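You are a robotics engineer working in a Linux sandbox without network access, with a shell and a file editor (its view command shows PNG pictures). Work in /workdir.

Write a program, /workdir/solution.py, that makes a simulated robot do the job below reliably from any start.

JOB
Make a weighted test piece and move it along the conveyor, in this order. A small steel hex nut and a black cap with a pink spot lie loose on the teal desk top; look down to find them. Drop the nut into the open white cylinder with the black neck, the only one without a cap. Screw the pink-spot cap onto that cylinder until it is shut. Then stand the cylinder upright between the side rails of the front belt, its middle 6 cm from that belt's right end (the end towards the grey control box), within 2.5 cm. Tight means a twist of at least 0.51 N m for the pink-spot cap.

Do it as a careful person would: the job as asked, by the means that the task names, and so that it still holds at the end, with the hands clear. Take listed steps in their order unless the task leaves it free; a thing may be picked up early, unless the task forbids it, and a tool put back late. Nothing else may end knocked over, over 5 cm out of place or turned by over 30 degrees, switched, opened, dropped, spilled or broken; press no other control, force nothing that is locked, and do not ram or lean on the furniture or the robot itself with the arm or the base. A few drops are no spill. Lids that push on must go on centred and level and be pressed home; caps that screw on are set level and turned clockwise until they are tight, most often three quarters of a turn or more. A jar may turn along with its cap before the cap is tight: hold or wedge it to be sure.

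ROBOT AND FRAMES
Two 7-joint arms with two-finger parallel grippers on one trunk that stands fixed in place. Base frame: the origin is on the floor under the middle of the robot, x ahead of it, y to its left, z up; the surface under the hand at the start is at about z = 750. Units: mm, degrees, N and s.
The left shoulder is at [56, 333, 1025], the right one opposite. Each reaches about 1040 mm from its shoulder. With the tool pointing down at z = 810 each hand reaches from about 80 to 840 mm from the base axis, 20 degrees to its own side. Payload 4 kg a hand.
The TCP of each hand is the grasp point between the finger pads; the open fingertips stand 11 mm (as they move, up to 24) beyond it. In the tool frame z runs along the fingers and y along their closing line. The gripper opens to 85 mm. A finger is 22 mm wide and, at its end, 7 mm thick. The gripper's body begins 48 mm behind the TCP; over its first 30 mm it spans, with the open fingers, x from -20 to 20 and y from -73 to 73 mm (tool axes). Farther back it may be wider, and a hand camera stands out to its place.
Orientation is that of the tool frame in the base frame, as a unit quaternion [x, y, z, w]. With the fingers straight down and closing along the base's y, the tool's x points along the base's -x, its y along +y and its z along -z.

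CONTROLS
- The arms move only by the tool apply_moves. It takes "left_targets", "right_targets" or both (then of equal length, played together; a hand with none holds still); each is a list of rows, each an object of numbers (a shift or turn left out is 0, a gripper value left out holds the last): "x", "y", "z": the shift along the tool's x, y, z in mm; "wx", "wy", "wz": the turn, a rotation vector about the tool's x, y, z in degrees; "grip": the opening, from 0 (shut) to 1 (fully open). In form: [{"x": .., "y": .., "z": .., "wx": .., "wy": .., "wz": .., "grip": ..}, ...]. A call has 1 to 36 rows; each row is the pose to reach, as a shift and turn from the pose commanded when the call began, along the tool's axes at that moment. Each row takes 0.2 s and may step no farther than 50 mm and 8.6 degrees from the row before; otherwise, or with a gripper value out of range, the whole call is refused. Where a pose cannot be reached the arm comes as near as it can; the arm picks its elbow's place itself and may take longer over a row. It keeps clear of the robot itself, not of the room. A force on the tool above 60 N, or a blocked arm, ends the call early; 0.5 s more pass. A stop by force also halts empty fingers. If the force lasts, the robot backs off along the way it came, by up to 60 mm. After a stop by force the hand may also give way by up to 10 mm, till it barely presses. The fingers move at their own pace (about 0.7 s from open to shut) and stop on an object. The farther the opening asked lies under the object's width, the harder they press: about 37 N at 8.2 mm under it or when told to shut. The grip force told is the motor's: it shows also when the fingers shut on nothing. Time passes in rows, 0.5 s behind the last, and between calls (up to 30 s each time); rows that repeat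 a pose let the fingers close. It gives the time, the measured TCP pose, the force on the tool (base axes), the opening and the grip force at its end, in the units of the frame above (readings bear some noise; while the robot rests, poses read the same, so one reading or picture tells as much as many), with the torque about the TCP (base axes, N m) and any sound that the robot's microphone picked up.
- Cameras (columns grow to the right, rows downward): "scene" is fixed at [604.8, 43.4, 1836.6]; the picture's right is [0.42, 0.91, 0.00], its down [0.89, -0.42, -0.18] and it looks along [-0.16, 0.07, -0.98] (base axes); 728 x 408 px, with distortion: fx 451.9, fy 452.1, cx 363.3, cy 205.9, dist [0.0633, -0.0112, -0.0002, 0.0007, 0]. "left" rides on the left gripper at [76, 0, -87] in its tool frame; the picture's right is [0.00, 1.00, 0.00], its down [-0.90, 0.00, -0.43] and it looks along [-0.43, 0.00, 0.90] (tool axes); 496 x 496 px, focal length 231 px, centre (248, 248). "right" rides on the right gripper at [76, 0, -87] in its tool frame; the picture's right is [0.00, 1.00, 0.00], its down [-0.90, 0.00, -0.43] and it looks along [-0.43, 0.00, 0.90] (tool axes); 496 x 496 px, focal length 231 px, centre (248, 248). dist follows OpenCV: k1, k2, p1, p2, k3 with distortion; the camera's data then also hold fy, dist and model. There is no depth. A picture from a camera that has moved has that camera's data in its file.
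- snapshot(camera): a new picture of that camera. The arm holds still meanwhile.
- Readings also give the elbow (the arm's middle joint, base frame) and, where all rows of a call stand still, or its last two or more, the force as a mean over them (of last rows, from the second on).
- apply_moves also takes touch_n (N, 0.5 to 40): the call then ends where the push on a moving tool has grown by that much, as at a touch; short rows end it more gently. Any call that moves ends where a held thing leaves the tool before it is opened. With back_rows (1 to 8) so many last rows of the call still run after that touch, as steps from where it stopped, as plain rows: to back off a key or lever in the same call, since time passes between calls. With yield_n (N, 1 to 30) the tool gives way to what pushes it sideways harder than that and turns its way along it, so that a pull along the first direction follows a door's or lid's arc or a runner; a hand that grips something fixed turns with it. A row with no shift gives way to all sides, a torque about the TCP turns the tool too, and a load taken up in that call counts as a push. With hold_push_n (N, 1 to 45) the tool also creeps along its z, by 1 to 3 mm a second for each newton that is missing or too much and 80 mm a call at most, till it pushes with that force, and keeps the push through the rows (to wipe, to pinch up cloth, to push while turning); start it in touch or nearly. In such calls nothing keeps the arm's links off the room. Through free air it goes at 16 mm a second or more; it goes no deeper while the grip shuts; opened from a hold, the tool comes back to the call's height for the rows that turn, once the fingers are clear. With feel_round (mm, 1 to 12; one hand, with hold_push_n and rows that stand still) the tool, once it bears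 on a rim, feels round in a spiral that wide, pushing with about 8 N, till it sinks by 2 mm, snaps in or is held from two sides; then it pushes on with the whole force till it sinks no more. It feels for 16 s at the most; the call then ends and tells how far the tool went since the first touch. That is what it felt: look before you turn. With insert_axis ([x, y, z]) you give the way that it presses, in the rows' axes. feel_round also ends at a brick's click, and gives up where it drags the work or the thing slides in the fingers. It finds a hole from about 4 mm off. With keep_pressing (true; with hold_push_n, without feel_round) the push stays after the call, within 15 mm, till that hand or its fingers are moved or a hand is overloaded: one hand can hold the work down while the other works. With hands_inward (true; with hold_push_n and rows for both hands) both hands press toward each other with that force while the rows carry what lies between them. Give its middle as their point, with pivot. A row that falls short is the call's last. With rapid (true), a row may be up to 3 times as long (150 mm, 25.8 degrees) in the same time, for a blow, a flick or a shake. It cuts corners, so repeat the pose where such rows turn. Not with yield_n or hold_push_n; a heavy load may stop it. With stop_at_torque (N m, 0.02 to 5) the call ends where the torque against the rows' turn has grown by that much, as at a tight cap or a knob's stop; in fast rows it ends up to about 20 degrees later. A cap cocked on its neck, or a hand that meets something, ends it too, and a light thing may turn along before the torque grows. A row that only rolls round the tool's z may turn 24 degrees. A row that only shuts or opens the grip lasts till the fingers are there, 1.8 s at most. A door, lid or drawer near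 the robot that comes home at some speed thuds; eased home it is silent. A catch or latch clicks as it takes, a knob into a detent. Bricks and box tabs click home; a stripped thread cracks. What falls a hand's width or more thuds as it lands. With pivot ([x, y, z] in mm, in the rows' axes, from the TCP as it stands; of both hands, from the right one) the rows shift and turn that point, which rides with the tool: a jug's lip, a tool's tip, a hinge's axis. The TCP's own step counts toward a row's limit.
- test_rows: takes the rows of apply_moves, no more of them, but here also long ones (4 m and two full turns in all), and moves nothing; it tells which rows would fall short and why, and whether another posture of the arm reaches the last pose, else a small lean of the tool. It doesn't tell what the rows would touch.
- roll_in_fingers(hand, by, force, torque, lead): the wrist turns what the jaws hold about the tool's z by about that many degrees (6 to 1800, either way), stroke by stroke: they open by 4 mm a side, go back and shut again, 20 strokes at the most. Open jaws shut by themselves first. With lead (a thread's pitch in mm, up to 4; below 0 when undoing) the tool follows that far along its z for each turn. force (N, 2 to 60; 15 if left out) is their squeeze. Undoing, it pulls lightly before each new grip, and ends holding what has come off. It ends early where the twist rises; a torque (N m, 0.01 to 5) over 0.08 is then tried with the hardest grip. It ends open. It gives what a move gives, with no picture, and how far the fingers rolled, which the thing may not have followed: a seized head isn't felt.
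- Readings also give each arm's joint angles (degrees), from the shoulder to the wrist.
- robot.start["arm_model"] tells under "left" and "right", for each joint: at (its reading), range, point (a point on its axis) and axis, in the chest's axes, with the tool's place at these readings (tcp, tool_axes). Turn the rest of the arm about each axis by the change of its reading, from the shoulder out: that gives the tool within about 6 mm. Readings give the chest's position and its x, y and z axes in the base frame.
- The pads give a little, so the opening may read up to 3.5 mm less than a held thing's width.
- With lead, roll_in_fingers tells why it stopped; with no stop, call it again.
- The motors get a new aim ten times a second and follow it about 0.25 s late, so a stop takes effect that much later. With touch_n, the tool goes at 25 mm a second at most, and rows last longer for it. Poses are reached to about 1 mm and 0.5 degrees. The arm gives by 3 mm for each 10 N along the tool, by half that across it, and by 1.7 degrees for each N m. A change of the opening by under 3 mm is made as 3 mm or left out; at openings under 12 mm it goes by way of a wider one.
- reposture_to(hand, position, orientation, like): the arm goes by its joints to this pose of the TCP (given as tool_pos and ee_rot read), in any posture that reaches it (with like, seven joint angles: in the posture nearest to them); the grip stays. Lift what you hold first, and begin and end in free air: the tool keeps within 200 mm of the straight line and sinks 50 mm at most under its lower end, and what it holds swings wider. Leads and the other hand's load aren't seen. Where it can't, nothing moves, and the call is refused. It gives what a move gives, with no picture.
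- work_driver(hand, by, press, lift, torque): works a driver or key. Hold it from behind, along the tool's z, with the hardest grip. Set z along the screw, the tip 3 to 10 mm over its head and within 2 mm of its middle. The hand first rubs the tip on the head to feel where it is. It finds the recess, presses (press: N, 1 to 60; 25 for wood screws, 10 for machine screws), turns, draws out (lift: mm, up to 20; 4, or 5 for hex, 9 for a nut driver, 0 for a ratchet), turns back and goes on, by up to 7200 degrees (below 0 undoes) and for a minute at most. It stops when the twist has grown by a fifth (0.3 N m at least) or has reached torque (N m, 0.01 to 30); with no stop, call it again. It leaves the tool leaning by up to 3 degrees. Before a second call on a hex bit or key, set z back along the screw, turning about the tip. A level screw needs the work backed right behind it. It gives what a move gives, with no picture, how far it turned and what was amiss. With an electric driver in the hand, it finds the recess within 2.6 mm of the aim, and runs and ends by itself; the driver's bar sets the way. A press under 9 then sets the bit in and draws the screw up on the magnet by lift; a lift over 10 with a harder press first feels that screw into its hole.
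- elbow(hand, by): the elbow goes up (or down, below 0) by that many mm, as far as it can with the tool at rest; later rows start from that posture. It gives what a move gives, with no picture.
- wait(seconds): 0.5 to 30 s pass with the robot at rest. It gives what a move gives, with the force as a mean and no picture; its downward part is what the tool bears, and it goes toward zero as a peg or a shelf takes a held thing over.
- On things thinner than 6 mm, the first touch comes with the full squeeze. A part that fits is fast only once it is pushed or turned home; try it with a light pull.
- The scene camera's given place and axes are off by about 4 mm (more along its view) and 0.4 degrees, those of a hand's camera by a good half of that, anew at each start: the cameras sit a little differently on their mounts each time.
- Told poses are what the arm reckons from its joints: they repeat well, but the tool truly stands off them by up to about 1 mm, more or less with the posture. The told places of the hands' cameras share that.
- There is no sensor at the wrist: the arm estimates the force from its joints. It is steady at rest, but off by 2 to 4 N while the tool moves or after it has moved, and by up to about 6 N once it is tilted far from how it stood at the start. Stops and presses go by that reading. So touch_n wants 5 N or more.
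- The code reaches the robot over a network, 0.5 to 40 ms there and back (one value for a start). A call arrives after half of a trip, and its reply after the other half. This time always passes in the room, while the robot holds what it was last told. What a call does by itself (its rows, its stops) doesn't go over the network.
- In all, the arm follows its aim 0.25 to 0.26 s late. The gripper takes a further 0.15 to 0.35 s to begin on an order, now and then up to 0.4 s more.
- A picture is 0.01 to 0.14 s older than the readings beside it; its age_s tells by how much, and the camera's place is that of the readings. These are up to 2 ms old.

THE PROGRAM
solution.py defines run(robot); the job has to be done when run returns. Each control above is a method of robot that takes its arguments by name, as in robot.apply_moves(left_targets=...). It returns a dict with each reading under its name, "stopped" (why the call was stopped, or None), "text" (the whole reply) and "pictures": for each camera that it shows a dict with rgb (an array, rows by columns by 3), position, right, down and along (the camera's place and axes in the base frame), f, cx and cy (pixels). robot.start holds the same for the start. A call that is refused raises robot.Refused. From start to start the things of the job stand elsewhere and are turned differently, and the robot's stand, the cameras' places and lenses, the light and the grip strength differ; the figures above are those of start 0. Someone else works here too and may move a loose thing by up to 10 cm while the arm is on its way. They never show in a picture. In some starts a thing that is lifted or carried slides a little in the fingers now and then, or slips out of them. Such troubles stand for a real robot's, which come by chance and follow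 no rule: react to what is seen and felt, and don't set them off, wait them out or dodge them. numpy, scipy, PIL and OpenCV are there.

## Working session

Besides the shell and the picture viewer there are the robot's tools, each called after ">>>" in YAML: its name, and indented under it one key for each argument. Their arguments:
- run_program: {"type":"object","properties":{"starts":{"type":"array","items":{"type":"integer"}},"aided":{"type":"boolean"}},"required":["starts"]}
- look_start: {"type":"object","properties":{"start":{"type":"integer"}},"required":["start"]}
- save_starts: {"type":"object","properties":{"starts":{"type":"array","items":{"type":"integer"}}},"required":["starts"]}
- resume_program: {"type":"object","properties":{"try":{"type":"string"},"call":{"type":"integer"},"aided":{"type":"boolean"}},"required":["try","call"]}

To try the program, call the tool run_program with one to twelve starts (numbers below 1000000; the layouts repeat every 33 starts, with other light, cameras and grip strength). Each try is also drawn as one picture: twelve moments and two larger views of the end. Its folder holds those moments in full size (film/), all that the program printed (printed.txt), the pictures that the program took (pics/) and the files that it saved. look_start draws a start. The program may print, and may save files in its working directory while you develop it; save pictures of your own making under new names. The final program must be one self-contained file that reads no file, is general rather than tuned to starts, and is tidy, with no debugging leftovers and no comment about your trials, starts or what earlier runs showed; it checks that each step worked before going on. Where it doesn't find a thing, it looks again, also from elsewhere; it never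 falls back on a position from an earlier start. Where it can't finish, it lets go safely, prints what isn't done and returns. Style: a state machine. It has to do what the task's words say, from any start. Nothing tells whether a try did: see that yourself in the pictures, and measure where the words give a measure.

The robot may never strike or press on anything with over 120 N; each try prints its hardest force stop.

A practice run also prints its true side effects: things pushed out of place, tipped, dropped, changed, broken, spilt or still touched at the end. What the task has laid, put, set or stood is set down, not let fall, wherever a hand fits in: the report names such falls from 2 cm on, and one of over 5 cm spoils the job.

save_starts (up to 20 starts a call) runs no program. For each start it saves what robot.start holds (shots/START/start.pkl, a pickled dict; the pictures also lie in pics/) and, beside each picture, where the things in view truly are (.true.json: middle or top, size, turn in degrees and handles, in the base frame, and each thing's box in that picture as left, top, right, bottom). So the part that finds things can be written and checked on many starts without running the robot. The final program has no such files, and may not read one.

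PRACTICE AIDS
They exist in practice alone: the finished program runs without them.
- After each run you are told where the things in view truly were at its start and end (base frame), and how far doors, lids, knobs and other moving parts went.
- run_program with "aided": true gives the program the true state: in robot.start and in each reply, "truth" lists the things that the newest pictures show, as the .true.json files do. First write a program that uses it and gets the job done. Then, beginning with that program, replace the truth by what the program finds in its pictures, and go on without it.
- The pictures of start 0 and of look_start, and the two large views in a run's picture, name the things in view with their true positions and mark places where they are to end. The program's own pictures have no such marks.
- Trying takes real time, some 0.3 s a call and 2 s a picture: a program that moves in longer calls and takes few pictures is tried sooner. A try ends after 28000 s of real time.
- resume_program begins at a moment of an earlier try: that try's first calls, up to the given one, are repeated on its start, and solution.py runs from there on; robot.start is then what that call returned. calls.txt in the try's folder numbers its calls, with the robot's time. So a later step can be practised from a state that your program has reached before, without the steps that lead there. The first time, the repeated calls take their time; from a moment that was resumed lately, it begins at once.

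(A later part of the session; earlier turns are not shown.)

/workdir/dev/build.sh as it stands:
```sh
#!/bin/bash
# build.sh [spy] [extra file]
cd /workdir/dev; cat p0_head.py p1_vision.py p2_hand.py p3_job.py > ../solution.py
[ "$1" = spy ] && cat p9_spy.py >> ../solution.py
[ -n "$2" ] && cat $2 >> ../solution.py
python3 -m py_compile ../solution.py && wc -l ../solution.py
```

```bash
cd /workdir; cat dev/p2_hand.py
```

```text
# ---------------------------------------------------------------- moving

WIDE = 85.0
FINGERTIPS = np.array([0.0, 0.0, 23.0])  # in the tool frame, with the fingers nearly shut
OVERHEAD = 1070.0


class Trouble(Exception):
    """A step did not go as planned."""


def attitude(yaw, tilt=0.0):
    """The tool's orientation. The camera is on the side away from yaw, and tilt swings the fingers towards that side."""
    return Rotation.from_euler("ZY", [yaw, 180.0 + tilt], degrees=True)


# The pose and posture through which the right hand changes between pointing down and pointing ahead.
SIDE_GATE = ((720, -330, OVERHEAD), attitude(180, 84), (0, 30, 0, 120, 0, -55, 0))


class Hand:
    """One arm. Its moves are those of a working point: the fingertips, or the foot of the thing in the hand."""

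    def __init__(self, robot, readings, name, shoulder, resting_place):
        self.robot, self.readings, self.name = robot, readings, name
        self.shoulder, self.resting_place = np.array(shoulder, float), np.array(resting_place, float)
        self.point = FINGERTIPS
        self.eye_error = np.zeros(3)

    def reading(self, key):
        return np.array(self.readings[f"{self.name}_{key}"], float)

    @property
    def rot(self):
        return Rotation.from_quat(self.reading("ee_rot"))

    @property
    def pos(self):
        return self.reading("tool_pos") + self.rot.apply(self.point)

    @property
    def yaw(self):
        return (bearing(self.rot.apply([0, 1, 0])) - 90) % 360

    @property
    def tilt(self):
        return math.degrees(math.atan2(self.rot.apply([1, 0, 0])[2], -self.rot.apply([0, 0, 1])[2]))

    @property
    def sideways(self):
        return self.tilt > 45

    @property
    def holding(self):
        return self.reading("opening") > 4 and self.reading("finger_force") > 10

    def easy_yaw(self, place):
        """The yaw at which the wrist is untwisted over that place."""
        return 180 + bearing(np.asarray(place)[:2] - self.shoulder)

    def within_reach(self, place, z):
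        """The nearest point to that one which the hand reaches with its fingers down."""
        arm = np.asarray(place)[:2] - self.shoulder
        reach = np.interp(z, [810, 930, 1050], [700, 670, 610])
        return at(self.shoulder + arm * min(1.0, reach / np.linalg.norm(arm)), z)

    def view(self):
        return View(self.robot.snapshot(camera=self.name)["pictures"][self.name], self.rot.apply(self.eye_error))

    def call(self, control, **arguments):
        try:
            reply = getattr(self.robot, control)(**arguments)
        except self.robot.Refused as refusal:
            raise Trouble(f"the {self.name} arm refused a move: {refusal}") from refusal
        self.readings.update(reply)
        return reply

    def play(self, rows, **options):
        return self.call("apply_moves", **{f"{self.name}_targets": rows}, **options)

    def set_opening(self, width):
        self.play([{"grip": width / WIDE}])

    def follow(self, *points, yaw=None, tilt=None, opening=None, step=40.0, turn_step=7.5, **options):
        """Goes through the points, turning evenly on the way; returns why it stopped early, or None."""
        angles = np.array([self.yaw, self.tilt])
        if tilt is None:
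            tilt = 0.0 if abs(self.tilt) < 3 else self.tilt
        turn = np.array([self.yaw if yaw is None else yaw, tilt]) - angles
        path = np.array([self.pos, *points])
        lengths = np.linalg.norm(np.diff(path, axis=0), axis=1) + 1e-6
        poses = []
        for a, b, length in zip(path, path[1:], lengths):
            share = turn * length / lengths.sum()
            count = math.ceil(max(length / step, np.linalg.norm(share) / turn_step))
            poses += [(a + (b - a) * k / count, angles + share * k / count) for k in range(1, count + 1)]
            angles = angles + share
        while poses:
            origin, to_tool, first = self.reading("tool_pos"), self.rot.inv(), poses[0][1]
            rows = []
            while poses and len(rows) < 36 and np.linalg.norm(poses[0][1] - first) < 160:
                point, angles = poses.pop(0)
                rot = attitude(*angles)
                values = [*to_tool.apply(point - rot.apply(self.point) - origin), *(to_tool * rot).as_rotvec(degrees=True)]
                rows.append(dict(zip(("x", "y", "z", "wx", "wy", "wz"), map(float, values))))
            if opening is not None:
                rows[0]["grip"] = opening / WIDE
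            reply = self.play(rows, **options)
            if reply["stopped"]:
                return reply["stopped"]
            if "out of reach" in reply["text"] and np.linalg.norm(self.pos - point) > 4:
                return f"the {self.name} arm fell short"
        return None

    def move(self, *points, **options):
        """A move that nothing should stop."""
        stopped = self.follow(*points, **options)
        if stopped:
            raise Trouble(stopped)

    def rise(self, by, **options):
        self.move(self.pos + (0, 0, by), **options)

    def settle(self, point, within=1.0, **pose):
        """Moves to the point and corrects until the readings agree with it."""
        for attempt in range(6):
            self.move(point, **pose)
            if apart(self.pos, point) < within + 0.1 * attempt:
                break

    def feel(self, *points, force=8, step=2.0, **pose):
        """Moves slowly and stops at a touch; tells whether there was one."""
        stopped = self.follow(*points, step=step, touch_n=force, **pose)
        if stopped and "asked" not in stopped:
            raise Trouble(stopped)
        return bool(stopped)

    def swing(self, tcp, rot, joints):
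        """Swings the arm by its joints to that pose, in the posture nearest to the given one."""
        stopped = self.call("reposture_to", hand=self.name, position=[float(value) for value in tcp],
                            orientation=rot.as_quat().tolist(), like=[float(angle) for angle in joints])["stopped"]
        if stopped:
            raise Trouble(stopped)

    def hover(self, place):
        """Lifts the hand clear and holds it high over a place, fingers down and elbow up."""
        self.point, clear = FINGERTIPS, OVERHEAD - 80
        if self.sideways:
            self.follow(at(self.pos, clear))
            self.swing(*SIDE_GATE)
        elif self.pos[2] < clear - 10:
            self.move(self.within_reach(self.pos, clear))
        place = self.within_reach(place, OVERHEAD)
        yaw = self.easy_yaw(place)
        self.swing(place, attitude(yaw), [yaw - 180, 15, 0, 85, 0, 80, 0])

    def rest(self):
        if apart(self.pos, self.resting_place) > 10:
            self.hover(self.resting_place)

    def sight(self, find, place, stand_off):
        """Locates a thing from three sides, which also tells how this hand's camera sits on its mount."""
        self.eye_error = np.zeros(3)
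        equations, seen = [], []
        for yaw in self.easy_yaw(place) + np.array([0.0, -65.0, 55.0]):
            self.move(self.within_reach(place + stand_off * unit(yaw), NECK_TOP + 30), yaw=yaw, opening=WIDE)
            place = find(self.view(), place)
            if place is None:
                return None
            equations.append(np.hstack([np.eye(2), -self.rot.as_matrix()[:2, :2]]))
            seen.append(place)
        equations, seen = np.vstack(equations), np.concatenate(seen)
        solution = np.linalg.lstsq(equations, seen, rcond=None)[0]
        if np.abs(equations @ solution - seen).max() > 2 or np.linalg.norm(solution[2:]) > 12:
            return None
        self.eye_error = at(solution[2:], 0)
        return solution[:2]


class Grasp:
    """How a thing looked in the fingers when it was taken, so that a slide shows in a later picture."""

    def __init__(self, hand, thing):
        self.hand, self.thing, self.point = hand, thing, hand.point
        self.pattern = self.read(hand.view(), np.zeros(6))

    def read(self, view, slide):
        marks = self.point + slide[:3] + Rotation.from_rotvec(slide[3:], degrees=True).apply(self.thing.marks)
        values = view.read(self.thing.quality, self.hand.reading("tool_pos") + self.hand.rot.apply(marks))
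        return np.nan_to_num((values - values.mean()) / (values.std() + 0.01))

    def slide(self, view):
        """The thing's shift and turn in the tool frame; None if it isn't recognised."""
        def misfit(amounts):
            return np.mean((self.read(view, amounts @ self.thing.freedoms) - self.pattern) ** 2)

        count = len(self.thing.freedoms)
        best = np.zeros(count)
        for size in (3.0, -1.5):
            simplex = best + np.vstack([np.zeros(count), size * np.eye(count)])
            best = optimize.minimize(misfit, best, method="Nelder-Mead", options={"initial_simplex": simplex, "xatol": 0.03}).x
        return best @ self.thing.freedoms if misfit(best) < 0.4 else None
```

```bash
cd /workdir; cat dev/p3_job.py; cat dev/p9_spy.py; cat dev/lg.py
```

```text
# ---------------------------------------------------------------- the job

# Marks are the points of a held thing (tool axes, from its foot) at which its colour quality is watched.
# Freedoms are the slides that the hand's camera can tell apart, and most_slide (mm) what can be made up for.
Thing = namedtuple("Thing", "name likeness fit opening widths fingers_over_desk marks quality freedoms most_slide")
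NUT = Thing("nut", nut_likeness, fit_nut, opening=36.0, widths=(4.0, 21.0), fingers_over_desk=3.0,
            marks=at(grid((-10, 0), (4.5, 4), 0.5).reshape(-1, 2), -NUT_HEIGHT), quality=TEAL,
            freedoms=np.array([[0.82, 0, 0.57, 0, 0, 0]]), most_slide=2.0)
CAP = Thing("cap", cap_likeness, fit_cap, opening=56.0, widths=(33.0, 39.0), fingers_over_desk=4.7,
            marks=ring(np.zeros(2), np.arange(5.0, 16.6, 0.5)[:, None], 3 - CAP_HEIGHT, ALL_ROUND).reshape(-1, 3),
            quality=PINK, freedoms=np.eye(6)[[0, 1, 2, 4, 5]], most_slide=6.0)

BELT_LOOKOUTS = ((560, -170), (600, -400), (450, -50), (680, -250))
DESK_LOOKOUTS = ((340, -50), (380, -330), (380, 280), (450, -120), (280, -400))
NECK_YAW = 205.0              # both hands meet at the cylinder turned like this
STROKE_YAWS = (250.0, 160.0)  # between these the left hand turns clear of the right
HOLD_POSE = {"yaw": NECK_YAW, "tilt": 84.0}  # of the right hand, low enough to fit under the left
CARRY_POSE = {"yaw": 225.0, "tilt": 70.0}    # of the right hand, within its reach all along the belt
GRIP_HEIGHT = 40.0            # of the right hand over the cylinder's foot
TIGHT = 0.62                  # N m: what the job asks for, and a margin


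class State(Enum):
    FIND_BELT = "finding the belt's end"
    FIND_CYLINDER = "finding the cylinder"
    SEARCH = "searching the desk"
    PICK = "picking up"
    PUT_BY = "putting down within the left hand's reach"
    BRING = "bringing to the cylinder"
    AIM = "aiming at the neck"
    DROP_NUT = "dropping the nut"
    CHECK_NUT = "looking into the cylinder"
    SET_CAP = "setting the cap on the neck"
    HOLD = "taking hold of the cylinder"
    START_THREAD = "starting the cap on its thread"
    SCREW = "screwing the cap down"
    TAKE_CAP_BACK = "taking the cap off again"
    TIGHTEN = "tightening the cap"
    CARRY = "carrying the cylinder"
    INSPECT = "checking how the cylinder stands"
    DONE = "done"


# Where each state leads after a trouble; any other state is simply tried again.
RECOVERY = {
    State.PICK: State.SEARCH,
    State.PUT_BY: State.SEARCH,
    State.BRING: State.SEARCH,
    State.AIM: State.SEARCH,
    State.DROP_NUT: State.CHECK_NUT,
    State.CHECK_NUT: State.SEARCH,
    State.SET_CAP: State.SEARCH,
    State.START_THREAD: State.TAKE_CAP_BACK,
    State.SCREW: State.TAKE_CAP_BACK,
    State.CARRY: State.INSPECT,
}
MOST_TROUBLES, MOST_STEPS = 8, 150


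class Job:
    """The state machine. Each state is the method of its name and returns the next state."""

    def __init__(self, robot):
        readings = dict(robot.start)
        self.robot = robot
        self.left = Hand(robot, readings, "left", shoulder=(56, 333), resting_place=(420, 480))
        self.right = Hand(robot, readings, "right", shoulder=(56, -333), resting_place=(400, -620))
        self.to_do = ["drop the nut into the cylinder", "screw the cap on", "stand the cylinder at the belt's right end"]
        self.belt_end = self.heading = self.cylinder = None
        self.thing, self.place, self.picker = NUT, None, self.left
        self.false_leads, self.grasp, self.fresh_grips = [], None, 0
        self.cap_axis, self.turned = None, 0.0

    def run(self):
        state, troubles = State.FIND_BELT, Counter()
        for _ in range(MOST_STEPS):
            try:
                state = getattr(self, state.name.lower())()
            except Trouble as trouble:
                print(f"Trouble while {state.value}: {trouble}.")
                troubles[state] += 1
                if troubles[state] >= (MOST_TROUBLES if state in RECOVERY else 3):
                    break
                state = RECOVERY.get(state, state)
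            if state is State.DONE:
                print("The test piece is made and stands at the belt's right end.")
                return
        self.let_go()
        print("Not done: " + "; ".join(self.to_do) + ".")

    # Places and looks

    def on_belt(self, along, across=0.0):
        """A place by its distance from the belt's right end and from its middle line, away from the robot."""
        return self.belt_end + along * unit(self.heading) + across * unit(self.heading - 90)

    def belt_places(self):
        """Wherever the cylinder may stand on the belt."""
        lattice = grid((270, 0), (260, 20), 2)
        return self.on_belt(lattice[..., :1], lattice[..., 1:])

    def doorstep(self):
        """The place on the desk in front of the cylinder, where things are lifted to its height."""
        return self.cylinder - 40 * unit(self.heading) - 170 * unit(self.heading - 90)

    def other(self, hand):
        return self.right if hand is self.left else self.left

    def look_from(self, hand, place):
        self.other(hand).rest()
        hand.hover(place)
        return hand.view()

    def scene_view(self):
        return View(self.robot.snapshot(camera="scene")["pictures"]["scene"])

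    def belt_views(self):
        yield from (View(self.robot.start["pictures"][camera]) for camera in ("right", "scene"))
        yield from (self.look_from(self.right, place) for place in BELT_LOOKOUTS)

    def desk_views(self):
        if self.place is not None:
            yield self.look_from(self.picker, self.picker.pos)
        yield self.scene_view()
        for place in DESK_LOOKOUTS:
            yield self.look_from(self.left if place[1] > -100 else self.right, place)

    def leads(self, view, centre, reach):
        """Where the thing may lie on the desk in front of the conveyor, the likeliest place first."""
        places = grid(centre, reach, 2)
        in_front = (places - self.belt_end) @ unit(self.heading - 90) < -85
        return peaks(places, self.thing.likeness(view, places) * in_front, 0.2)

    def close_look(self, view):
        """The thing's exact place and the yaws that can take it."""
        for lead in self.leads(view, self.place, 120):
            found = self.thing.fit(view, lead)
            if found:
                return found
        self.false_leads.append(self.place)
        raise Trouble(f"the {self.thing.name} isn't where it was seen")

    def find_open_cylinder(self, view, near):
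        return find_cylinder(view, grid(near, 110, 2), open_cylinder_edges, 0.5)

    # States

    def find_belt(self):
        def find_plates(view, near):
            found = find_belt_end(view, near - 90 * unit(self.heading), 40, 0.36)
            if found is None:
                return None
            self.belt_end, self.heading = found
            return self.on_belt(90)

        self.left.rest()
        for view in self.belt_views():
            found = find_belt_end(view, (680, -200), (280, 340), 0.22)
            if found:
                self.belt_end, self.heading = found
                self.right.hover(self.belt_end)
                plates = self.right.sight(find_plates, self.on_belt(90), stand_off=45)
                if plates is not None:
                    self.belt_end += plates - self.on_belt(90)
                    return State.FIND_CYLINDER
        raise Trouble("it isn't in sight")

    def find_cylinder(self):
        for along, across in ((400, -60), (250, -60), (550, -60), (100, -60)):
            view = self.look_from(self.left, self.on_belt(along, across))
            near = find_cylinder(view, self.belt_places(), open_cylinder_edges, 0.3)
            if near is not None:
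                self.cylinder = self.left.sight(self.find_open_cylinder, near, stand_off=25)
                if self.cylinder is not None:
                    self.left.move(at(self.doorstep(), NECK_TOP + 30))
                    return State.SEARCH
        raise Trouble("it isn't in sight")

    def search(self):
        if self.picker.holding:
            return State.PUT_BY
        for view in self.desk_views():
            for lead in self.leads(view, (410, -80), (240, 540)):
                if all(apart(lead, place) > 15 for place in self.false_leads):
                    self.place = lead
                    return State.PICK
        self.false_leads = []
        raise Trouble(f"the {self.thing.name} isn't in sight")

    def pick(self):
        thing, place = self.thing, self.place
        hand = self.picker = self.left if apart(place, self.left.shoulder) < 685 else self.right
        self.other(hand).rest()
        hand.point = FINGERTIPS
        easy = hand.easy_yaw(place)
        tilt = min(0.0, (apart(place, hand.shoulder) - 300) / 5)  # close to its shoulder the hand has to lean
        height = max(hand.pos[2], DESK + 60)
        hand.move(at(hand.pos, height), at(place, min(height, DESK + 100)), at(place, DESK + 60),
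                  yaw=easy, tilt=tilt, opening=WIDE)
        view = hand.view()
        self.place, yaws = self.close_look(view)
        if apart(self.place, place) > 30:
            return State.PICK

        place = self.place
        yaw = min((yaw for yaw in yaws if abs(yaw - easy) <= 90),
                  key=lambda yaw: crowding(view, place, yaw, thing.opening) + abs(yaw - easy) / 1500)
        hand.move(at(place, DESK + 50), yaw=yaw, opening=thing.opening)
        hand.move(at(place, DESK + 20), step=15)
        self.place, _ = self.close_look(hand.view())
        if apart(self.place, place) > 4:
            return State.PICK

        hand.settle(at(self.place, DESK + 14))
        if not hand.feel(at(self.place, DESK - 10), step=2.5) or hand.pos[2] > DESK + 4:
            raise Trouble("the fingers didn't come down on the desk")
        hand.move(at(self.place, hand.pos[2] + thing.fingers_over_desk))
        hand.set_opening(0)
        if not thing.widths[0] < hand.reading("opening") < thing.widths[1]:
            hand.set_opening(thing.opening)
            raise Trouble(f"the fingers missed the {thing.name}")
        hand.point = hand.rot.inv().apply(at(self.place, DESK) - hand.reading("tool_pos")) * (1, 0, 1)
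        self.false_leads, self.grasp = [], Grasp(hand, thing)
        hand.rise(20, step=10)
        return State.BRING if hand is self.left and tilt == 0 else State.PUT_BY

    def put_by(self):
        hand = self.picker
        if hand.pos[2] > RAIL_TOP:
            hand.move(at(hand.pos, NECK_TOP + 25), at(self.doorstep(), NECK_TOP + 25))
            if hand.feel(at(self.doorstep(), DESK + 20), force=12, step=10):
                raise Trouble("something is in the way")
        middle = self.on_belt(220, -240)
        hand.move(at(middle, DESK + 20), yaw=hand.easy_yaw(middle))
        view = hand.view()
        self.place = min((middle - distance * unit(hand.yaw + side) for distance in (40, 80) for side in (0, -45, 45)),
                         key=lambda place: crowding(view, place, hand.yaw, 10))
        hand.move(at(self.place, DESK + 20))
        hand.feel(at(self.place, DESK - 8))
        hand.rise(1)
        hand.set_opening(self.thing.opening)
        hand.rise(60)
        return State.PICK

    def bring(self):
        self.left.move(at(self.doorstep(), DESK + 20), yaw=NECK_YAW)
        self.left.move(at(self.doorstep(), NECK_TOP + 28))
        return State.AIM

    def aim(self):
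        left = self.left
        left.move(at(self.cylinder + 25 * unit(NECK_YAW), NECK_TOP + 28))
        view = left.view()
        if not left.holding:
            raise Trouble(f"the {self.thing.name} is no longer in the hand")
        before, now = self.cylinder, self.find_open_cylinder(view, self.cylinder)
        if now is None:
            raise Trouble("the cylinder isn't where it was seen")
        self.cylinder = now
        if apart(before, now) > 4:
            return State.AIM
        slide = self.grasp.slide(view)
        if slide is None or np.linalg.norm(slide[:3]) > self.thing.most_slide or abs(slide[4]) > 4:
            self.fresh_grips += 1
            if self.fresh_grips <= 3:
                raise Trouble(f"the {self.thing.name} has slid in the fingers")
        if slide is not None:
            left.point = self.grasp.point + slide[:3] * (1, 0, 1)
        return State.DROP_NUT if self.thing is NUT else State.SET_CAP

    def drop_nut(self):
        left = self.left
        left.move(at(self.cylinder, NECK_TOP + 14))
        touched = left.feel(at(self.cylinder, NECK_TOP + 1))
        left.settle(at(self.cylinder, left.pos[2] + 2 * touched), within=0.6)
        left.set_opening(30)
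        return State.CHECK_NUT

    def check_nut(self):
        left = self.left
        if left.holding:
            return State.PUT_BY
        left.point = FINGERTIPS
        left.move(at(left.pos, NECK_TOP + 22), at(self.cylinder + 76 * unit(left.yaw), NECK_TOP + 22), opening=WIDE)
        glint = nut_glint(left.view(), self.cylinder)
        left.move(at(self.doorstep(), NECK_TOP + 30))
        if not glint > 0.5:
            raise Trouble("the nut isn't in it")
        self.to_do.pop(0)
        self.thing, self.place, self.fresh_grips = CAP, None, 0
        return State.SEARCH

    def set_cap(self):
        self.left.settle(at(self.cylinder, NECK_TOP + 8))
        self.left.feel(at(self.cylinder, NECK_TOP - 20), step=1.5)
        self.left.rise(1.5)
        return State.HOLD

    def hold(self):
        if self.right.sideways:
            self.release_cylinder()
        else:
            self.right.swing(*SIDE_GATE)
            self.right.swing(at(self.cylinder + 170 * unit(NECK_YAW), BELT + 160), attitude(**HOLD_POSE),
                             (40, 50, -20, 100, -30, -70, 30))
        self.grip_cylinder(HOLD_POSE)
        return State.START_THREAD

    def start_thread(self):
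        left, across = self.left, unit(NECK_YAW + 90)
        left.play([{}] * 5, hold_push_n=8, feel_round=6)
        self.cap_axis = at(self.cylinder + (left.pos[:2] - self.cylinder) @ across * across, SHUT_TOP - CAP_HEIGHT)
        left.point = left.rot.inv().apply(at(self.cap_axis, left.pos[2]) - left.reading("tool_pos"))
        self.turned = 0.0
        self.turn_cap(left.yaw - STROKE_YAWS[1], press=2)
        if not self.cap_is_fast():
            raise Trouble("the thread didn't take")
        return State.SCREW

    def screw(self):
        while self.turned < 900:
            self.regrip_cap(STROKE_YAWS[0])
            self.turn_cap(STROKE_YAWS[0] - STROKE_YAWS[1])
            if self.release_cap() > 0.2:
                if self.turned < 150:
                    raise Trouble("the cap binds too early")
                return State.TIGHTEN
        raise Trouble("the cap turns on without getting tight")

    def take_cap_back(self):
        for _ in range(6):
            if self.left.holding and not self.cap_is_fast():
                self.release_cylinder()
                self.right.rest()
                return State.PUT_BY
            self.regrip_cap(STROKE_YAWS[1])
            self.turn_cap(STROKE_YAWS[1] - STROKE_YAWS[0], torque=1.0)
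        raise Trouble("the cap doesn't come off")

    def tighten(self):
        left = self.left
        for press in (8, 10, 12, 14):
            self.regrip_cap(STROKE_YAWS[0])
            self.turn_cap(40, turn_step=2, torque=1.3, press=press)
            twist = self.release_cap()
            if twist >= TIGHT:
                self.to_do.pop(0)
                left.move(at(left.pos, SHUT_TOP + 70))
                left.move(at(left.resting_place, OVERHEAD - 30), yaw=left.easy_yaw(left.resting_place))
                return State.INSPECT
        raise Trouble(f"the twist is only {twist:.2f} N m")

    def inspect(self):
        right = self.right
        self.release_cylinder()
        for back, height in ((70, 35), (70, 100), (90, 160)):
            right.follow(at(self.cylinder + back * unit(CARRY_POSE["yaw"]), BELT + height), opening=WIDE, **CARRY_POSE)
            view = right.view()
            place = find_cylinder(view, self.belt_places(), side_edges, 0.4)
            if place is not None and pink_top(view, place) > 0.15:
                self.cylinder = place
                if apart(place, self.on_belt(GOAL_FROM_END)) > 12:
                    return State.CARRY
                right.follow(at(right.pos, BELT + 160))
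                return State.DONE
        raise Trouble("it isn't seen upright and capped on the belt")

    def carry(self):
        right = self.right
        self.grip_cylinder(CARRY_POSE)
        try:
            right.rise(7, step=3)
            if right.feel(at(self.on_belt(GOAL_FROM_END), right.pos[2]), force=18, step=12, **CARRY_POSE):
                raise Trouble("it caught on something")
        finally:
            self.cylinder = right.pos[:2]
        return State.INSPECT

    # Parts of states

    def turn_cap(self, by, turn_step=6, torque=0.6, press=0):
        """Turns the cap clockwise, following its thread, unless the twist grows by that torque; press is in mm."""
        left, yaw, low = self.left, self.left.yaw, self.left.pos - (0, 0, press)
        if press:
            left.move(low, step=3)
        stopped = left.follow(left.pos - (0, 0, THREAD_PITCH * by / 360), yaw=yaw - by, turn_step=turn_step,
                              stop_at_torque=torque)
        self.turned += yaw - left.yaw
        if stopped and "torque" not in stopped:
            raise Trouble(stopped)

    def cap_is_fast(self):
        """Pulls lightly at the cap, and lifts it clear if no thread holds it."""
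        return self.left.feel(at(self.left.pos, NECK_TOP + 15), force=9, step=1)

    def release_cap(self):
        """Opens the fingers and returns the twist that they bore: what the torque reading drops by."""
        loaded = self.left.reading("wrist_torque")[2]
        self.left.set_opening(50)
        return loaded - self.left.reading("wrist_torque")[2]

    def regrip_cap(self, yaw):
        left = self.left
        if left.reading("opening") < 45:
            self.release_cap()
        left.point = FINGERTIPS + (0, 0, 1.5)
        left.settle(self.cap_axis, yaw=yaw)
        left.set_opening(0)
        if not CAP.widths[0] < left.reading("opening") < CAP.widths[1]:
            raise Trouble("the fingers missed the cap")

    def grip_cylinder(self, pose):
        """The right hand takes the cylinder from the side, just above the rails."""
        right = self.right
        right.point = attitude(**pose).inv().apply([0, 0, -GRIP_HEIGHT])
        right.move(at(self.cylinder + 60 * unit(pose["yaw"]), BELT + 15), opening=WIDE, **pose)
        if right.feel(at(self.cylinder, BELT), force=12, step=5, **pose):
            raise Trouble("the right hand met something on its way to the cylinder")
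        right.set_opening(0)
        if abs(right.reading("opening") - 2 * BODY_RADIUS) > 4:
            raise Trouble("the right hand missed the cylinder")

    def release_cylinder(self):
        """The right hand stands the cylinder on the belt, if it holds it, and draws back from it."""
        right = self.right
        if right.sideways and right.holding:
            right.feel(at(right.pos, BELT - 5), force=7, step=1)
            right.set_opening(WIDE)
        if right.sideways and apart(right.pos, self.cylinder) < 45:
            right.follow(right.pos + at(50 * unit(right.yaw), 12), step=15)

    def let_go(self):
        """Leaves everything safe when the job can't be finished."""
        def free_picker():
            on_neck = self.picker.pos[2] < NECK_TOP and apart(self.picker.pos, self.cylinder) < BODY_RADIUS
            self.picker.set_opening(50) if on_neck else self.put_by()

        steps = [free_picker] if self.picker.holding else []
        for step in steps + [self.release_cylinder, self.right.rest, self.left.rest]:
            try:
                step()
            except Trouble as trouble:
                print(f"Trouble while letting go: {trouble}.")


def run(robot):
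    Job(robot).run()


# ======== dev only
import json, sys as _sys
class Spy:
    def __init__(s, robot):
        s.r=robot; s.start=robot.start; s.Refused=robot.Refused; s.T={}; s.n=0; s.calls=0; s.last=robot.start; s.note(robot.start); s.f=open('log.txt','w')
    def note(s,r):
        for t in r.get('truth',[]):
            n={'nut':'nut','pink-spot cap':'cap','pink-topped cylinder':'cyl','front belt right end':'goal'}.get(t['name'])
            if n: s.T[n]=(t.get('centre') or t['top'])+[t['yaw'],t.get('tilt',0)]
    def who(s):
        f=_sys._getframe(); out=[]
        while f:
            if isinstance(f.f_locals.get('self'),Job) and f.f_code.co_name not in('run','<genexpr>'): out.append(f.f_code.co_name)
            f=f.f_back
        return out[-1] if out else '?'
    def log(s,*a): print(*a,file=s.f,flush=True)
    def snapshot(s,camera):
        r=s.r.snapshot(camera=camera); s.note(r); p=r['pictures'][camera]; s.calls+=1
        f=f'd{s.n:02d}_{s.who()}_{camera}'; s.n+=1; s.log(f'#{s.calls} SNAP',f)
        cv2.imwrite(f+'.png',p['rgb'][...,::-1])
        d={k:(v.tolist() if hasattr(v,'tolist') else v) for k,v in p.items() if k!='rgb'}; d['T']=s.T
        if camera!='scene':
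            h=getattr(s.job,camera); d.update(tcp=list(s.last[camera+'_tool_pos']),rot=list(s.last[camera+'_ee_rot']),opening=s.last[camera+'_opening'],shift=h.rot.apply(h.eye_error).tolist(),point=list(map(float,h.point)))
        d['thing']=s.job.thing.name
        for k in ('place','cylinder','belt_end','heading'):
            v=getattr(s.job,k); d[k]=None if v is None else np.asarray(v).tolist()
        json.dump(d,open(f+'.json','w')); return r
    def __getattr__(s,name):
        def call(**kw):
            s.calls+=1
            try: r=s.last=getattr(s.r,name)(**kw)
            except s.Refused as e: s.log('REFUSED',name,e); raise
            s.note(r); h=kw.get('hand') or ('right' if 'right_targets' in kw else 'left'); H=getattr(s.job,h); H.readings.update(r)
            s.log(f'#{s.calls}',r['clock'],s.who(),name[0]+h[0].upper(),np.round(H.pos,1).tolist(),f'y{H.yaw:.0f} t{H.tilt:.0f}','F',[round(x) for x in r[h+'_force']],'Tz',r['left_wrist_torque'][2],r['right_wrist_torque'][2],'o',r[h+'_opening'],round(r[h+'_finger_force']),'q',[round(x) for x in r[h+'_joint angles']],'|',*[f"{n}{[round(x) for x in s.T[n]]}" for n in ('nut','cap','cyl') if n in s.T],'|',r['stopped'] or '',{k:v for k,v in r.items() if not k.startswith(('left_','right_','chest','left joints','right joints','stop')) and k not in ('text','truth','pictures','clock')} or '')
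            return r
        return call
def run(robot):
    s=Spy(robot); s.job=Job(s)
    import builtins
    globals()['print']=lambda *a,**k:(builtins.print(*a,**k) if 'file' in k else (builtins.print(*a),s.log('PRINT',*a)))
    def tap(owner,name):
        f=owner[name] if isinstance(owner,dict) else getattr(owner,name)
        def g(*a,**k):
            r=f(*a,**k); s.log('TAP',name,None if r is None else np.round(r,2).tolist()); return r
        owner.__setitem__(name,g) if isinstance(owner,dict) else setattr(owner,name,g)
    tap(Grasp,'slide'); tap(Job,'release_cap'); tap(globals(),'nut_glint'); tap(globals(),'pink_top')
    s.job.run()
    j=s.job; s.log('END',j.left.eye_error,j.right.eye_error,j.belt_end,j.heading,j.cylinder,j.turned,s.T)
#!/usr/bin/env python3
# lg.py run from to [fields: q T] 
import sys,glob,re
d=sorted(glob.glob('/workdir/runs/'+sys.argv[1]+('' if 'start' in sys.argv[1] else '*')))[-1]; a,b=int(sys.argv[2]),int(sys.argv[3]); keep=sys.argv[4:] 
n=0;lastT=None
for l in open(d+'/log.txt'):
    l=l.rstrip(); m=re.match(r'#(\d+)',l)
    if m: n=int(m[1])
    if not a<=n<=b: continue
    if ' | ' in l or '| |' in l:
        p=l.split('|'); h=p[0]
        if 'q' not in keep: h=re.sub(r'q \[.*?\] ','',h)
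        if 'Tz' not in keep: h=re.sub(r'Tz \S+ \S+ ','',h)
        T=' '.join(x for x in re.findall(r'\w+\[.*?\]',p[1]) if x[:3] in keep)
        l=h+(T if T!=lastT else '')+p[2][:130]; lastT=T
        l=re.sub(r'stopped in row (\d+) \(\w+ hand\): ',r'r\1 ',l); l=re.sub(r'; the comm.*','',l); l=l.replace(', ',',').replace('the force on the tool changed by as much as was asked','TOUCH').replace(' t0','').replace(' t-0','')
    print(l[:400])
```

```bash
cd /workdir; dev/build.sh spy; cat dev/vt.py; ls runs
```

```text
954 ../solution.py
import sys,glob,json,time; sys.path.insert(0,'/workdir/dev')
from cam import load,project,plane,Image
exec(open('/workdir/dev/p0_head.py').read()); exec(open('/workdir/dev/p1_vision.py').read())
np.set_printoptions(precision=2,suppress=True,linewidth=200)
def truth(s):
    T={}
    for f in glob.glob(f'/workdir/shots/{s}/pics/*.true.json'):
        j=json.load(open(f)); j=j if isinstance(j,list) else j.get('things',j)
        for t in j:
            n={'nut':'nut','pink-spot cap':'cap','pink-topped cylinder':'cyl','front belt right end':'goal'}.get(t['name'])
            if n: T[n]=(t.get('centre') or t['top'])+[t['yaw']]
    return T
def pics(pat): 
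    for f in sorted(glob.glob(pat+'.png')): yield f[:-4],load(f[:-4])
003_start0
004_start0
005_start0
006_start0
007_start0
008_start0
009_start0
010_start0
011_start0
012_start1
012_start15
012_start3
012_start5
012_start7
012_start9
013_start20
013_start3
014_start20
015_start12
015_start20
015_start9
```

>>> run_program:
  starts: [9,1]
  aided: true

```text
start 9: the program ran to its end; ended at 59 s after 30 calls; force stops 0; side effects: none; picture: runs/016_start9/film.png
truly, at the start (base frame, mm): nut middle [212.0, -159.0, 754.0], turned 76.0 degrees; pink-topped cylinder middle [600.0, 289.0, 864.0], turned -90.0 degrees; front belt right end top [598.0, -130.0, 829.0], turned -90.0 degrees; pink-spot cap middle [420.0, -70.0, 756.0], turned -90.0 degrees
truly, at the end (base frame, mm): nut middle [212.0, -159.0, 754.0], turned 76.0 degrees; pink-topped cylinder middle [600.0, 289.0, 864.0], turned -90.0 degrees; front belt right end top [598.0, -130.0, 829.0], turned -90.0 degrees; blue-spot cap middle [511.0, -667.0, 821.0], turned -90.0 degrees; mode dial middle [496.0, -569.0, 802.0], turned to 0.0 degrees (shut 0.0, open 60.0); green-spot cap middle [511.0, -739.0, 821.0], turned -40.0 degrees; emergency stop button middle [558.0, -571.0, 819.0], slid to 0.0 (shut 0.0, open 6.0); speed dial middle [496.0, -504.0, 802.0], turned to 90.0 degrees (shut 0.0, open 180.0); yellow-spot cap middle [579.0, -667.0, 821.0], turned 10.0 degrees; blue-topped cylinder middle [511.0, -667.0, 789.0], turned -90.0 degrees; orange-spot cap middle [579.0, -739.0, 821.0], turned 60.0 degrees; green-topped cylinder middle [511.0, -739.0, 789.0], turned -40.0 degrees; reset button middle [559.0, -520.0, 794.0], slid to -0.0 (shut 0.0, open 3.0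); rear belt selector middle [496.0, -438.0, 802.0], turned to 0.0 degrees (shut -45.0, open 45.0); yellow-topped cylinder middle [579.0, -667.0, 789.0], turned 10.0 degrees; jog button middle [559.0, -485.0, 794.0], slid to -0.0 (shut 0.0, open 3.0)
truly, parts that move: front idler wheel turns from 0 (shut) to 360 (open) degrees: 0 at the start, 0 to 0 on the way, 0 at the end; front drive wheel turns from 0 (shut) to 360 (open) degrees: 0 at the start, 0 to 0 on the way, 0 at the end; power switch turns from -11 (shut) to 11 (open) degrees: 11 at the start, 11 to 11 on the way, 11 at the end; front belt selector turns from -45 (shut) to 45 (open) degrees: 0 at the start, 0 to 0 on the way, 0 at the end; rear belt selector turns from -45 (shut) to 45 (open) degrees: 0 at the start, 0 to 0 on the way, 0 at the end; jog button slides from 0 (shut) to 3 (open) mm: -0 at the start, -0 to -0 on the way, -0 at the end; rear drive wheel turns from 0 (shut) to 360 (open) degrees: 0 at the start, 0 to 0 on the way, 0 at the end; rear idler wheel turns from 0 (shut) to 360 (open) degrees: 0 at the start, 0 to 0 on the way, 0 at the end
Trouble while picking up: the nut isn't where it was seen.
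Trouble while searching the desk: the left arm refused a move: it found no way there; nothing moved.
Trouble while searching the desk: the left arm refused a move: it found no way there; nothing moved.
Trouble while searching the desk: the left arm refused a move: it found no way there; nothing moved.
Not done: drop the nut into the cylinder; screw the cap on; stand the cylinder at the belt's right end.

start 1: the program ran to its end; ended at 184 s after 103 calls; force stops 8, the hardest at 82 N; side effects: cylinder is still touched; cylinder/cap is still touched; picture: runs/016_start1/film.png
truly, at the start (base frame, mm): nut middle [282.0, -227.0, 754.0], turned 32.0 degrees; pink-topped cylinder middle [650.0, 289.0, 864.0], turned -90.0 degrees; front belt right end top [648.0, -130.0, 829.0], turned -90.0 degrees; pink-spot cap middle [470.0, -70.0, 756.0], turned -90.0 degrees
truly, at the end (base frame, mm): pink-topped cylinder middle [418.0, 480.0, 1032.0], turned -49.0 degrees; front belt right end top [648.0, -130.0, 829.0], turned -90.0 degrees; pink-spot cap middle [419.0, 480.0, 1066.0], turned -28.0 degrees; blue-spot cap middle [561.0, -667.0, 821.0], turned -90.0 degrees; mode dial middle [546.0, -569.0, 802.0], turned to 0.0 degrees (shut 0.0, open 60.0); green-spot cap middle [561.0, -739.0, 821.0], turned -40.0 degrees; speed dial middle [546.0, -504.0, 802.0], turned to 90.0 degrees (shut 0.0, open 180.0); emergency stop button middle [608.0, -571.0, 819.0], slid to 0.0 (shut 0.0, open 6.0); blue-topped cylinder middle [561.0, -667.0, 789.0], turned -90.0 degrees; yellow-spot cap middle [629.0, -667.0, 821.0], turned 10.0 degrees; green-topped cylinder middle [561.0, -739.0, 789.0], turned -40.0 degrees; rear belt selector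 middle [546.0, -438.0, 802.0], turned to 0.0 degrees (shut -45.0, open 45.0); reset button middle [609.0, -520.0, 794.0], slid to -0.0 (shut 0.0, open 3.0); yellow-topped cylinder middle [629.0, -667.0, 789.0], turned 10.0 degrees; jog button middle [609.0, -485.0, 794.0], slid to -0.0 (shut 0.0, open 3.0); grey test piece tray middle [595.0, -703.0, 759.0], turned -90.0 degrees
truly, parts that move: front drive wheel turns from 0 (shut) to 360 (open) degrees: 0 at the start, 0 to 0 on the way, 0 at the end; power switch turns from -11 (shut) to 11 (open) degrees: 11 at the start, 11 to 11 on the way, 11 at the end; front belt selector turns from -45 (shut) to 45 (open) degrees: 0 at the start, 0 to 0 on the way, 0 at the end; rear drive wheel turns from 0 (shut) to 360 (open) degrees: 0 at the start, 0 to 0 on the way, 0 at the end; rear belt selector turns from -45 (shut) to 45 (open) degrees: 0 at the start, 0 to 0 on the way, 0 at the end; jog button slides from 0 (shut) to 3 (open) mm: -0 at the start, -0 to -0 on the way, -0 at the end; laptop lid turns from 0 (shut) to 135 (open) degrees: 100.9 at the start, 100.9 to 100.9 on the way, 100.9 at the end; speed dial turns from 0 (shut) to 180 (open) degrees: 90 at the start, 90 to 90 on the way, 90 at the end
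Trouble while starting the cap on its thread: the thread didn't take.
Trouble while putting down within the left hand's reach: something is in the way.
Trouble while putting down within the left hand's reach: stopped in row 6 (left hand): the force on the tool passed its limit at 60 N (the readings are from after the stop); the commanded pose is now the measured one.
Trouble while putting down within the left hand's reach: stopped in row 2 (left hand): the force on the tool passed its limit at 60 N (the readings are from after the stop); the commanded pose is now the measured one.
Trouble while putting down within the left hand's reach: stopped in row 2 (left hand): the force on the tool passed its limit at 70 N (the readings are from after the stop); the commanded pose is now the measured one.
Trouble while putting down within the left hand's reach: stopped in row 2 (left hand): the force on the tool passed its limit at 74 N (the readings are from after the stop); the commanded pose is now the measured one.
Trouble while putting down within the left hand's reach: stopped in row 2 (left hand): the force on the tool passed its limit at 66 N (the readings are from after the stop); the commanded pose is now the measured one.
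Trouble while putting down within the left hand's reach: stopped in row 2 (left hand): the force on the tool passed its limit at 82 N (the readings are from after the stop); the commanded pose is now the measured one.
Trouble while putting down within the left hand's reach: stopped in row 2 (left hand): the force on the tool passed its limit at 79 N (the readings are from after the stop); the commanded pose is now the measured one.
Trouble while letting go: stopped in row 2 (left hand): the force on the tool passed its limit at 66 N (the readings are from after the stop); the commanded pose is now the measured one.
Not done: screw the cap on; stand the cylinder at the belt's right end.
```

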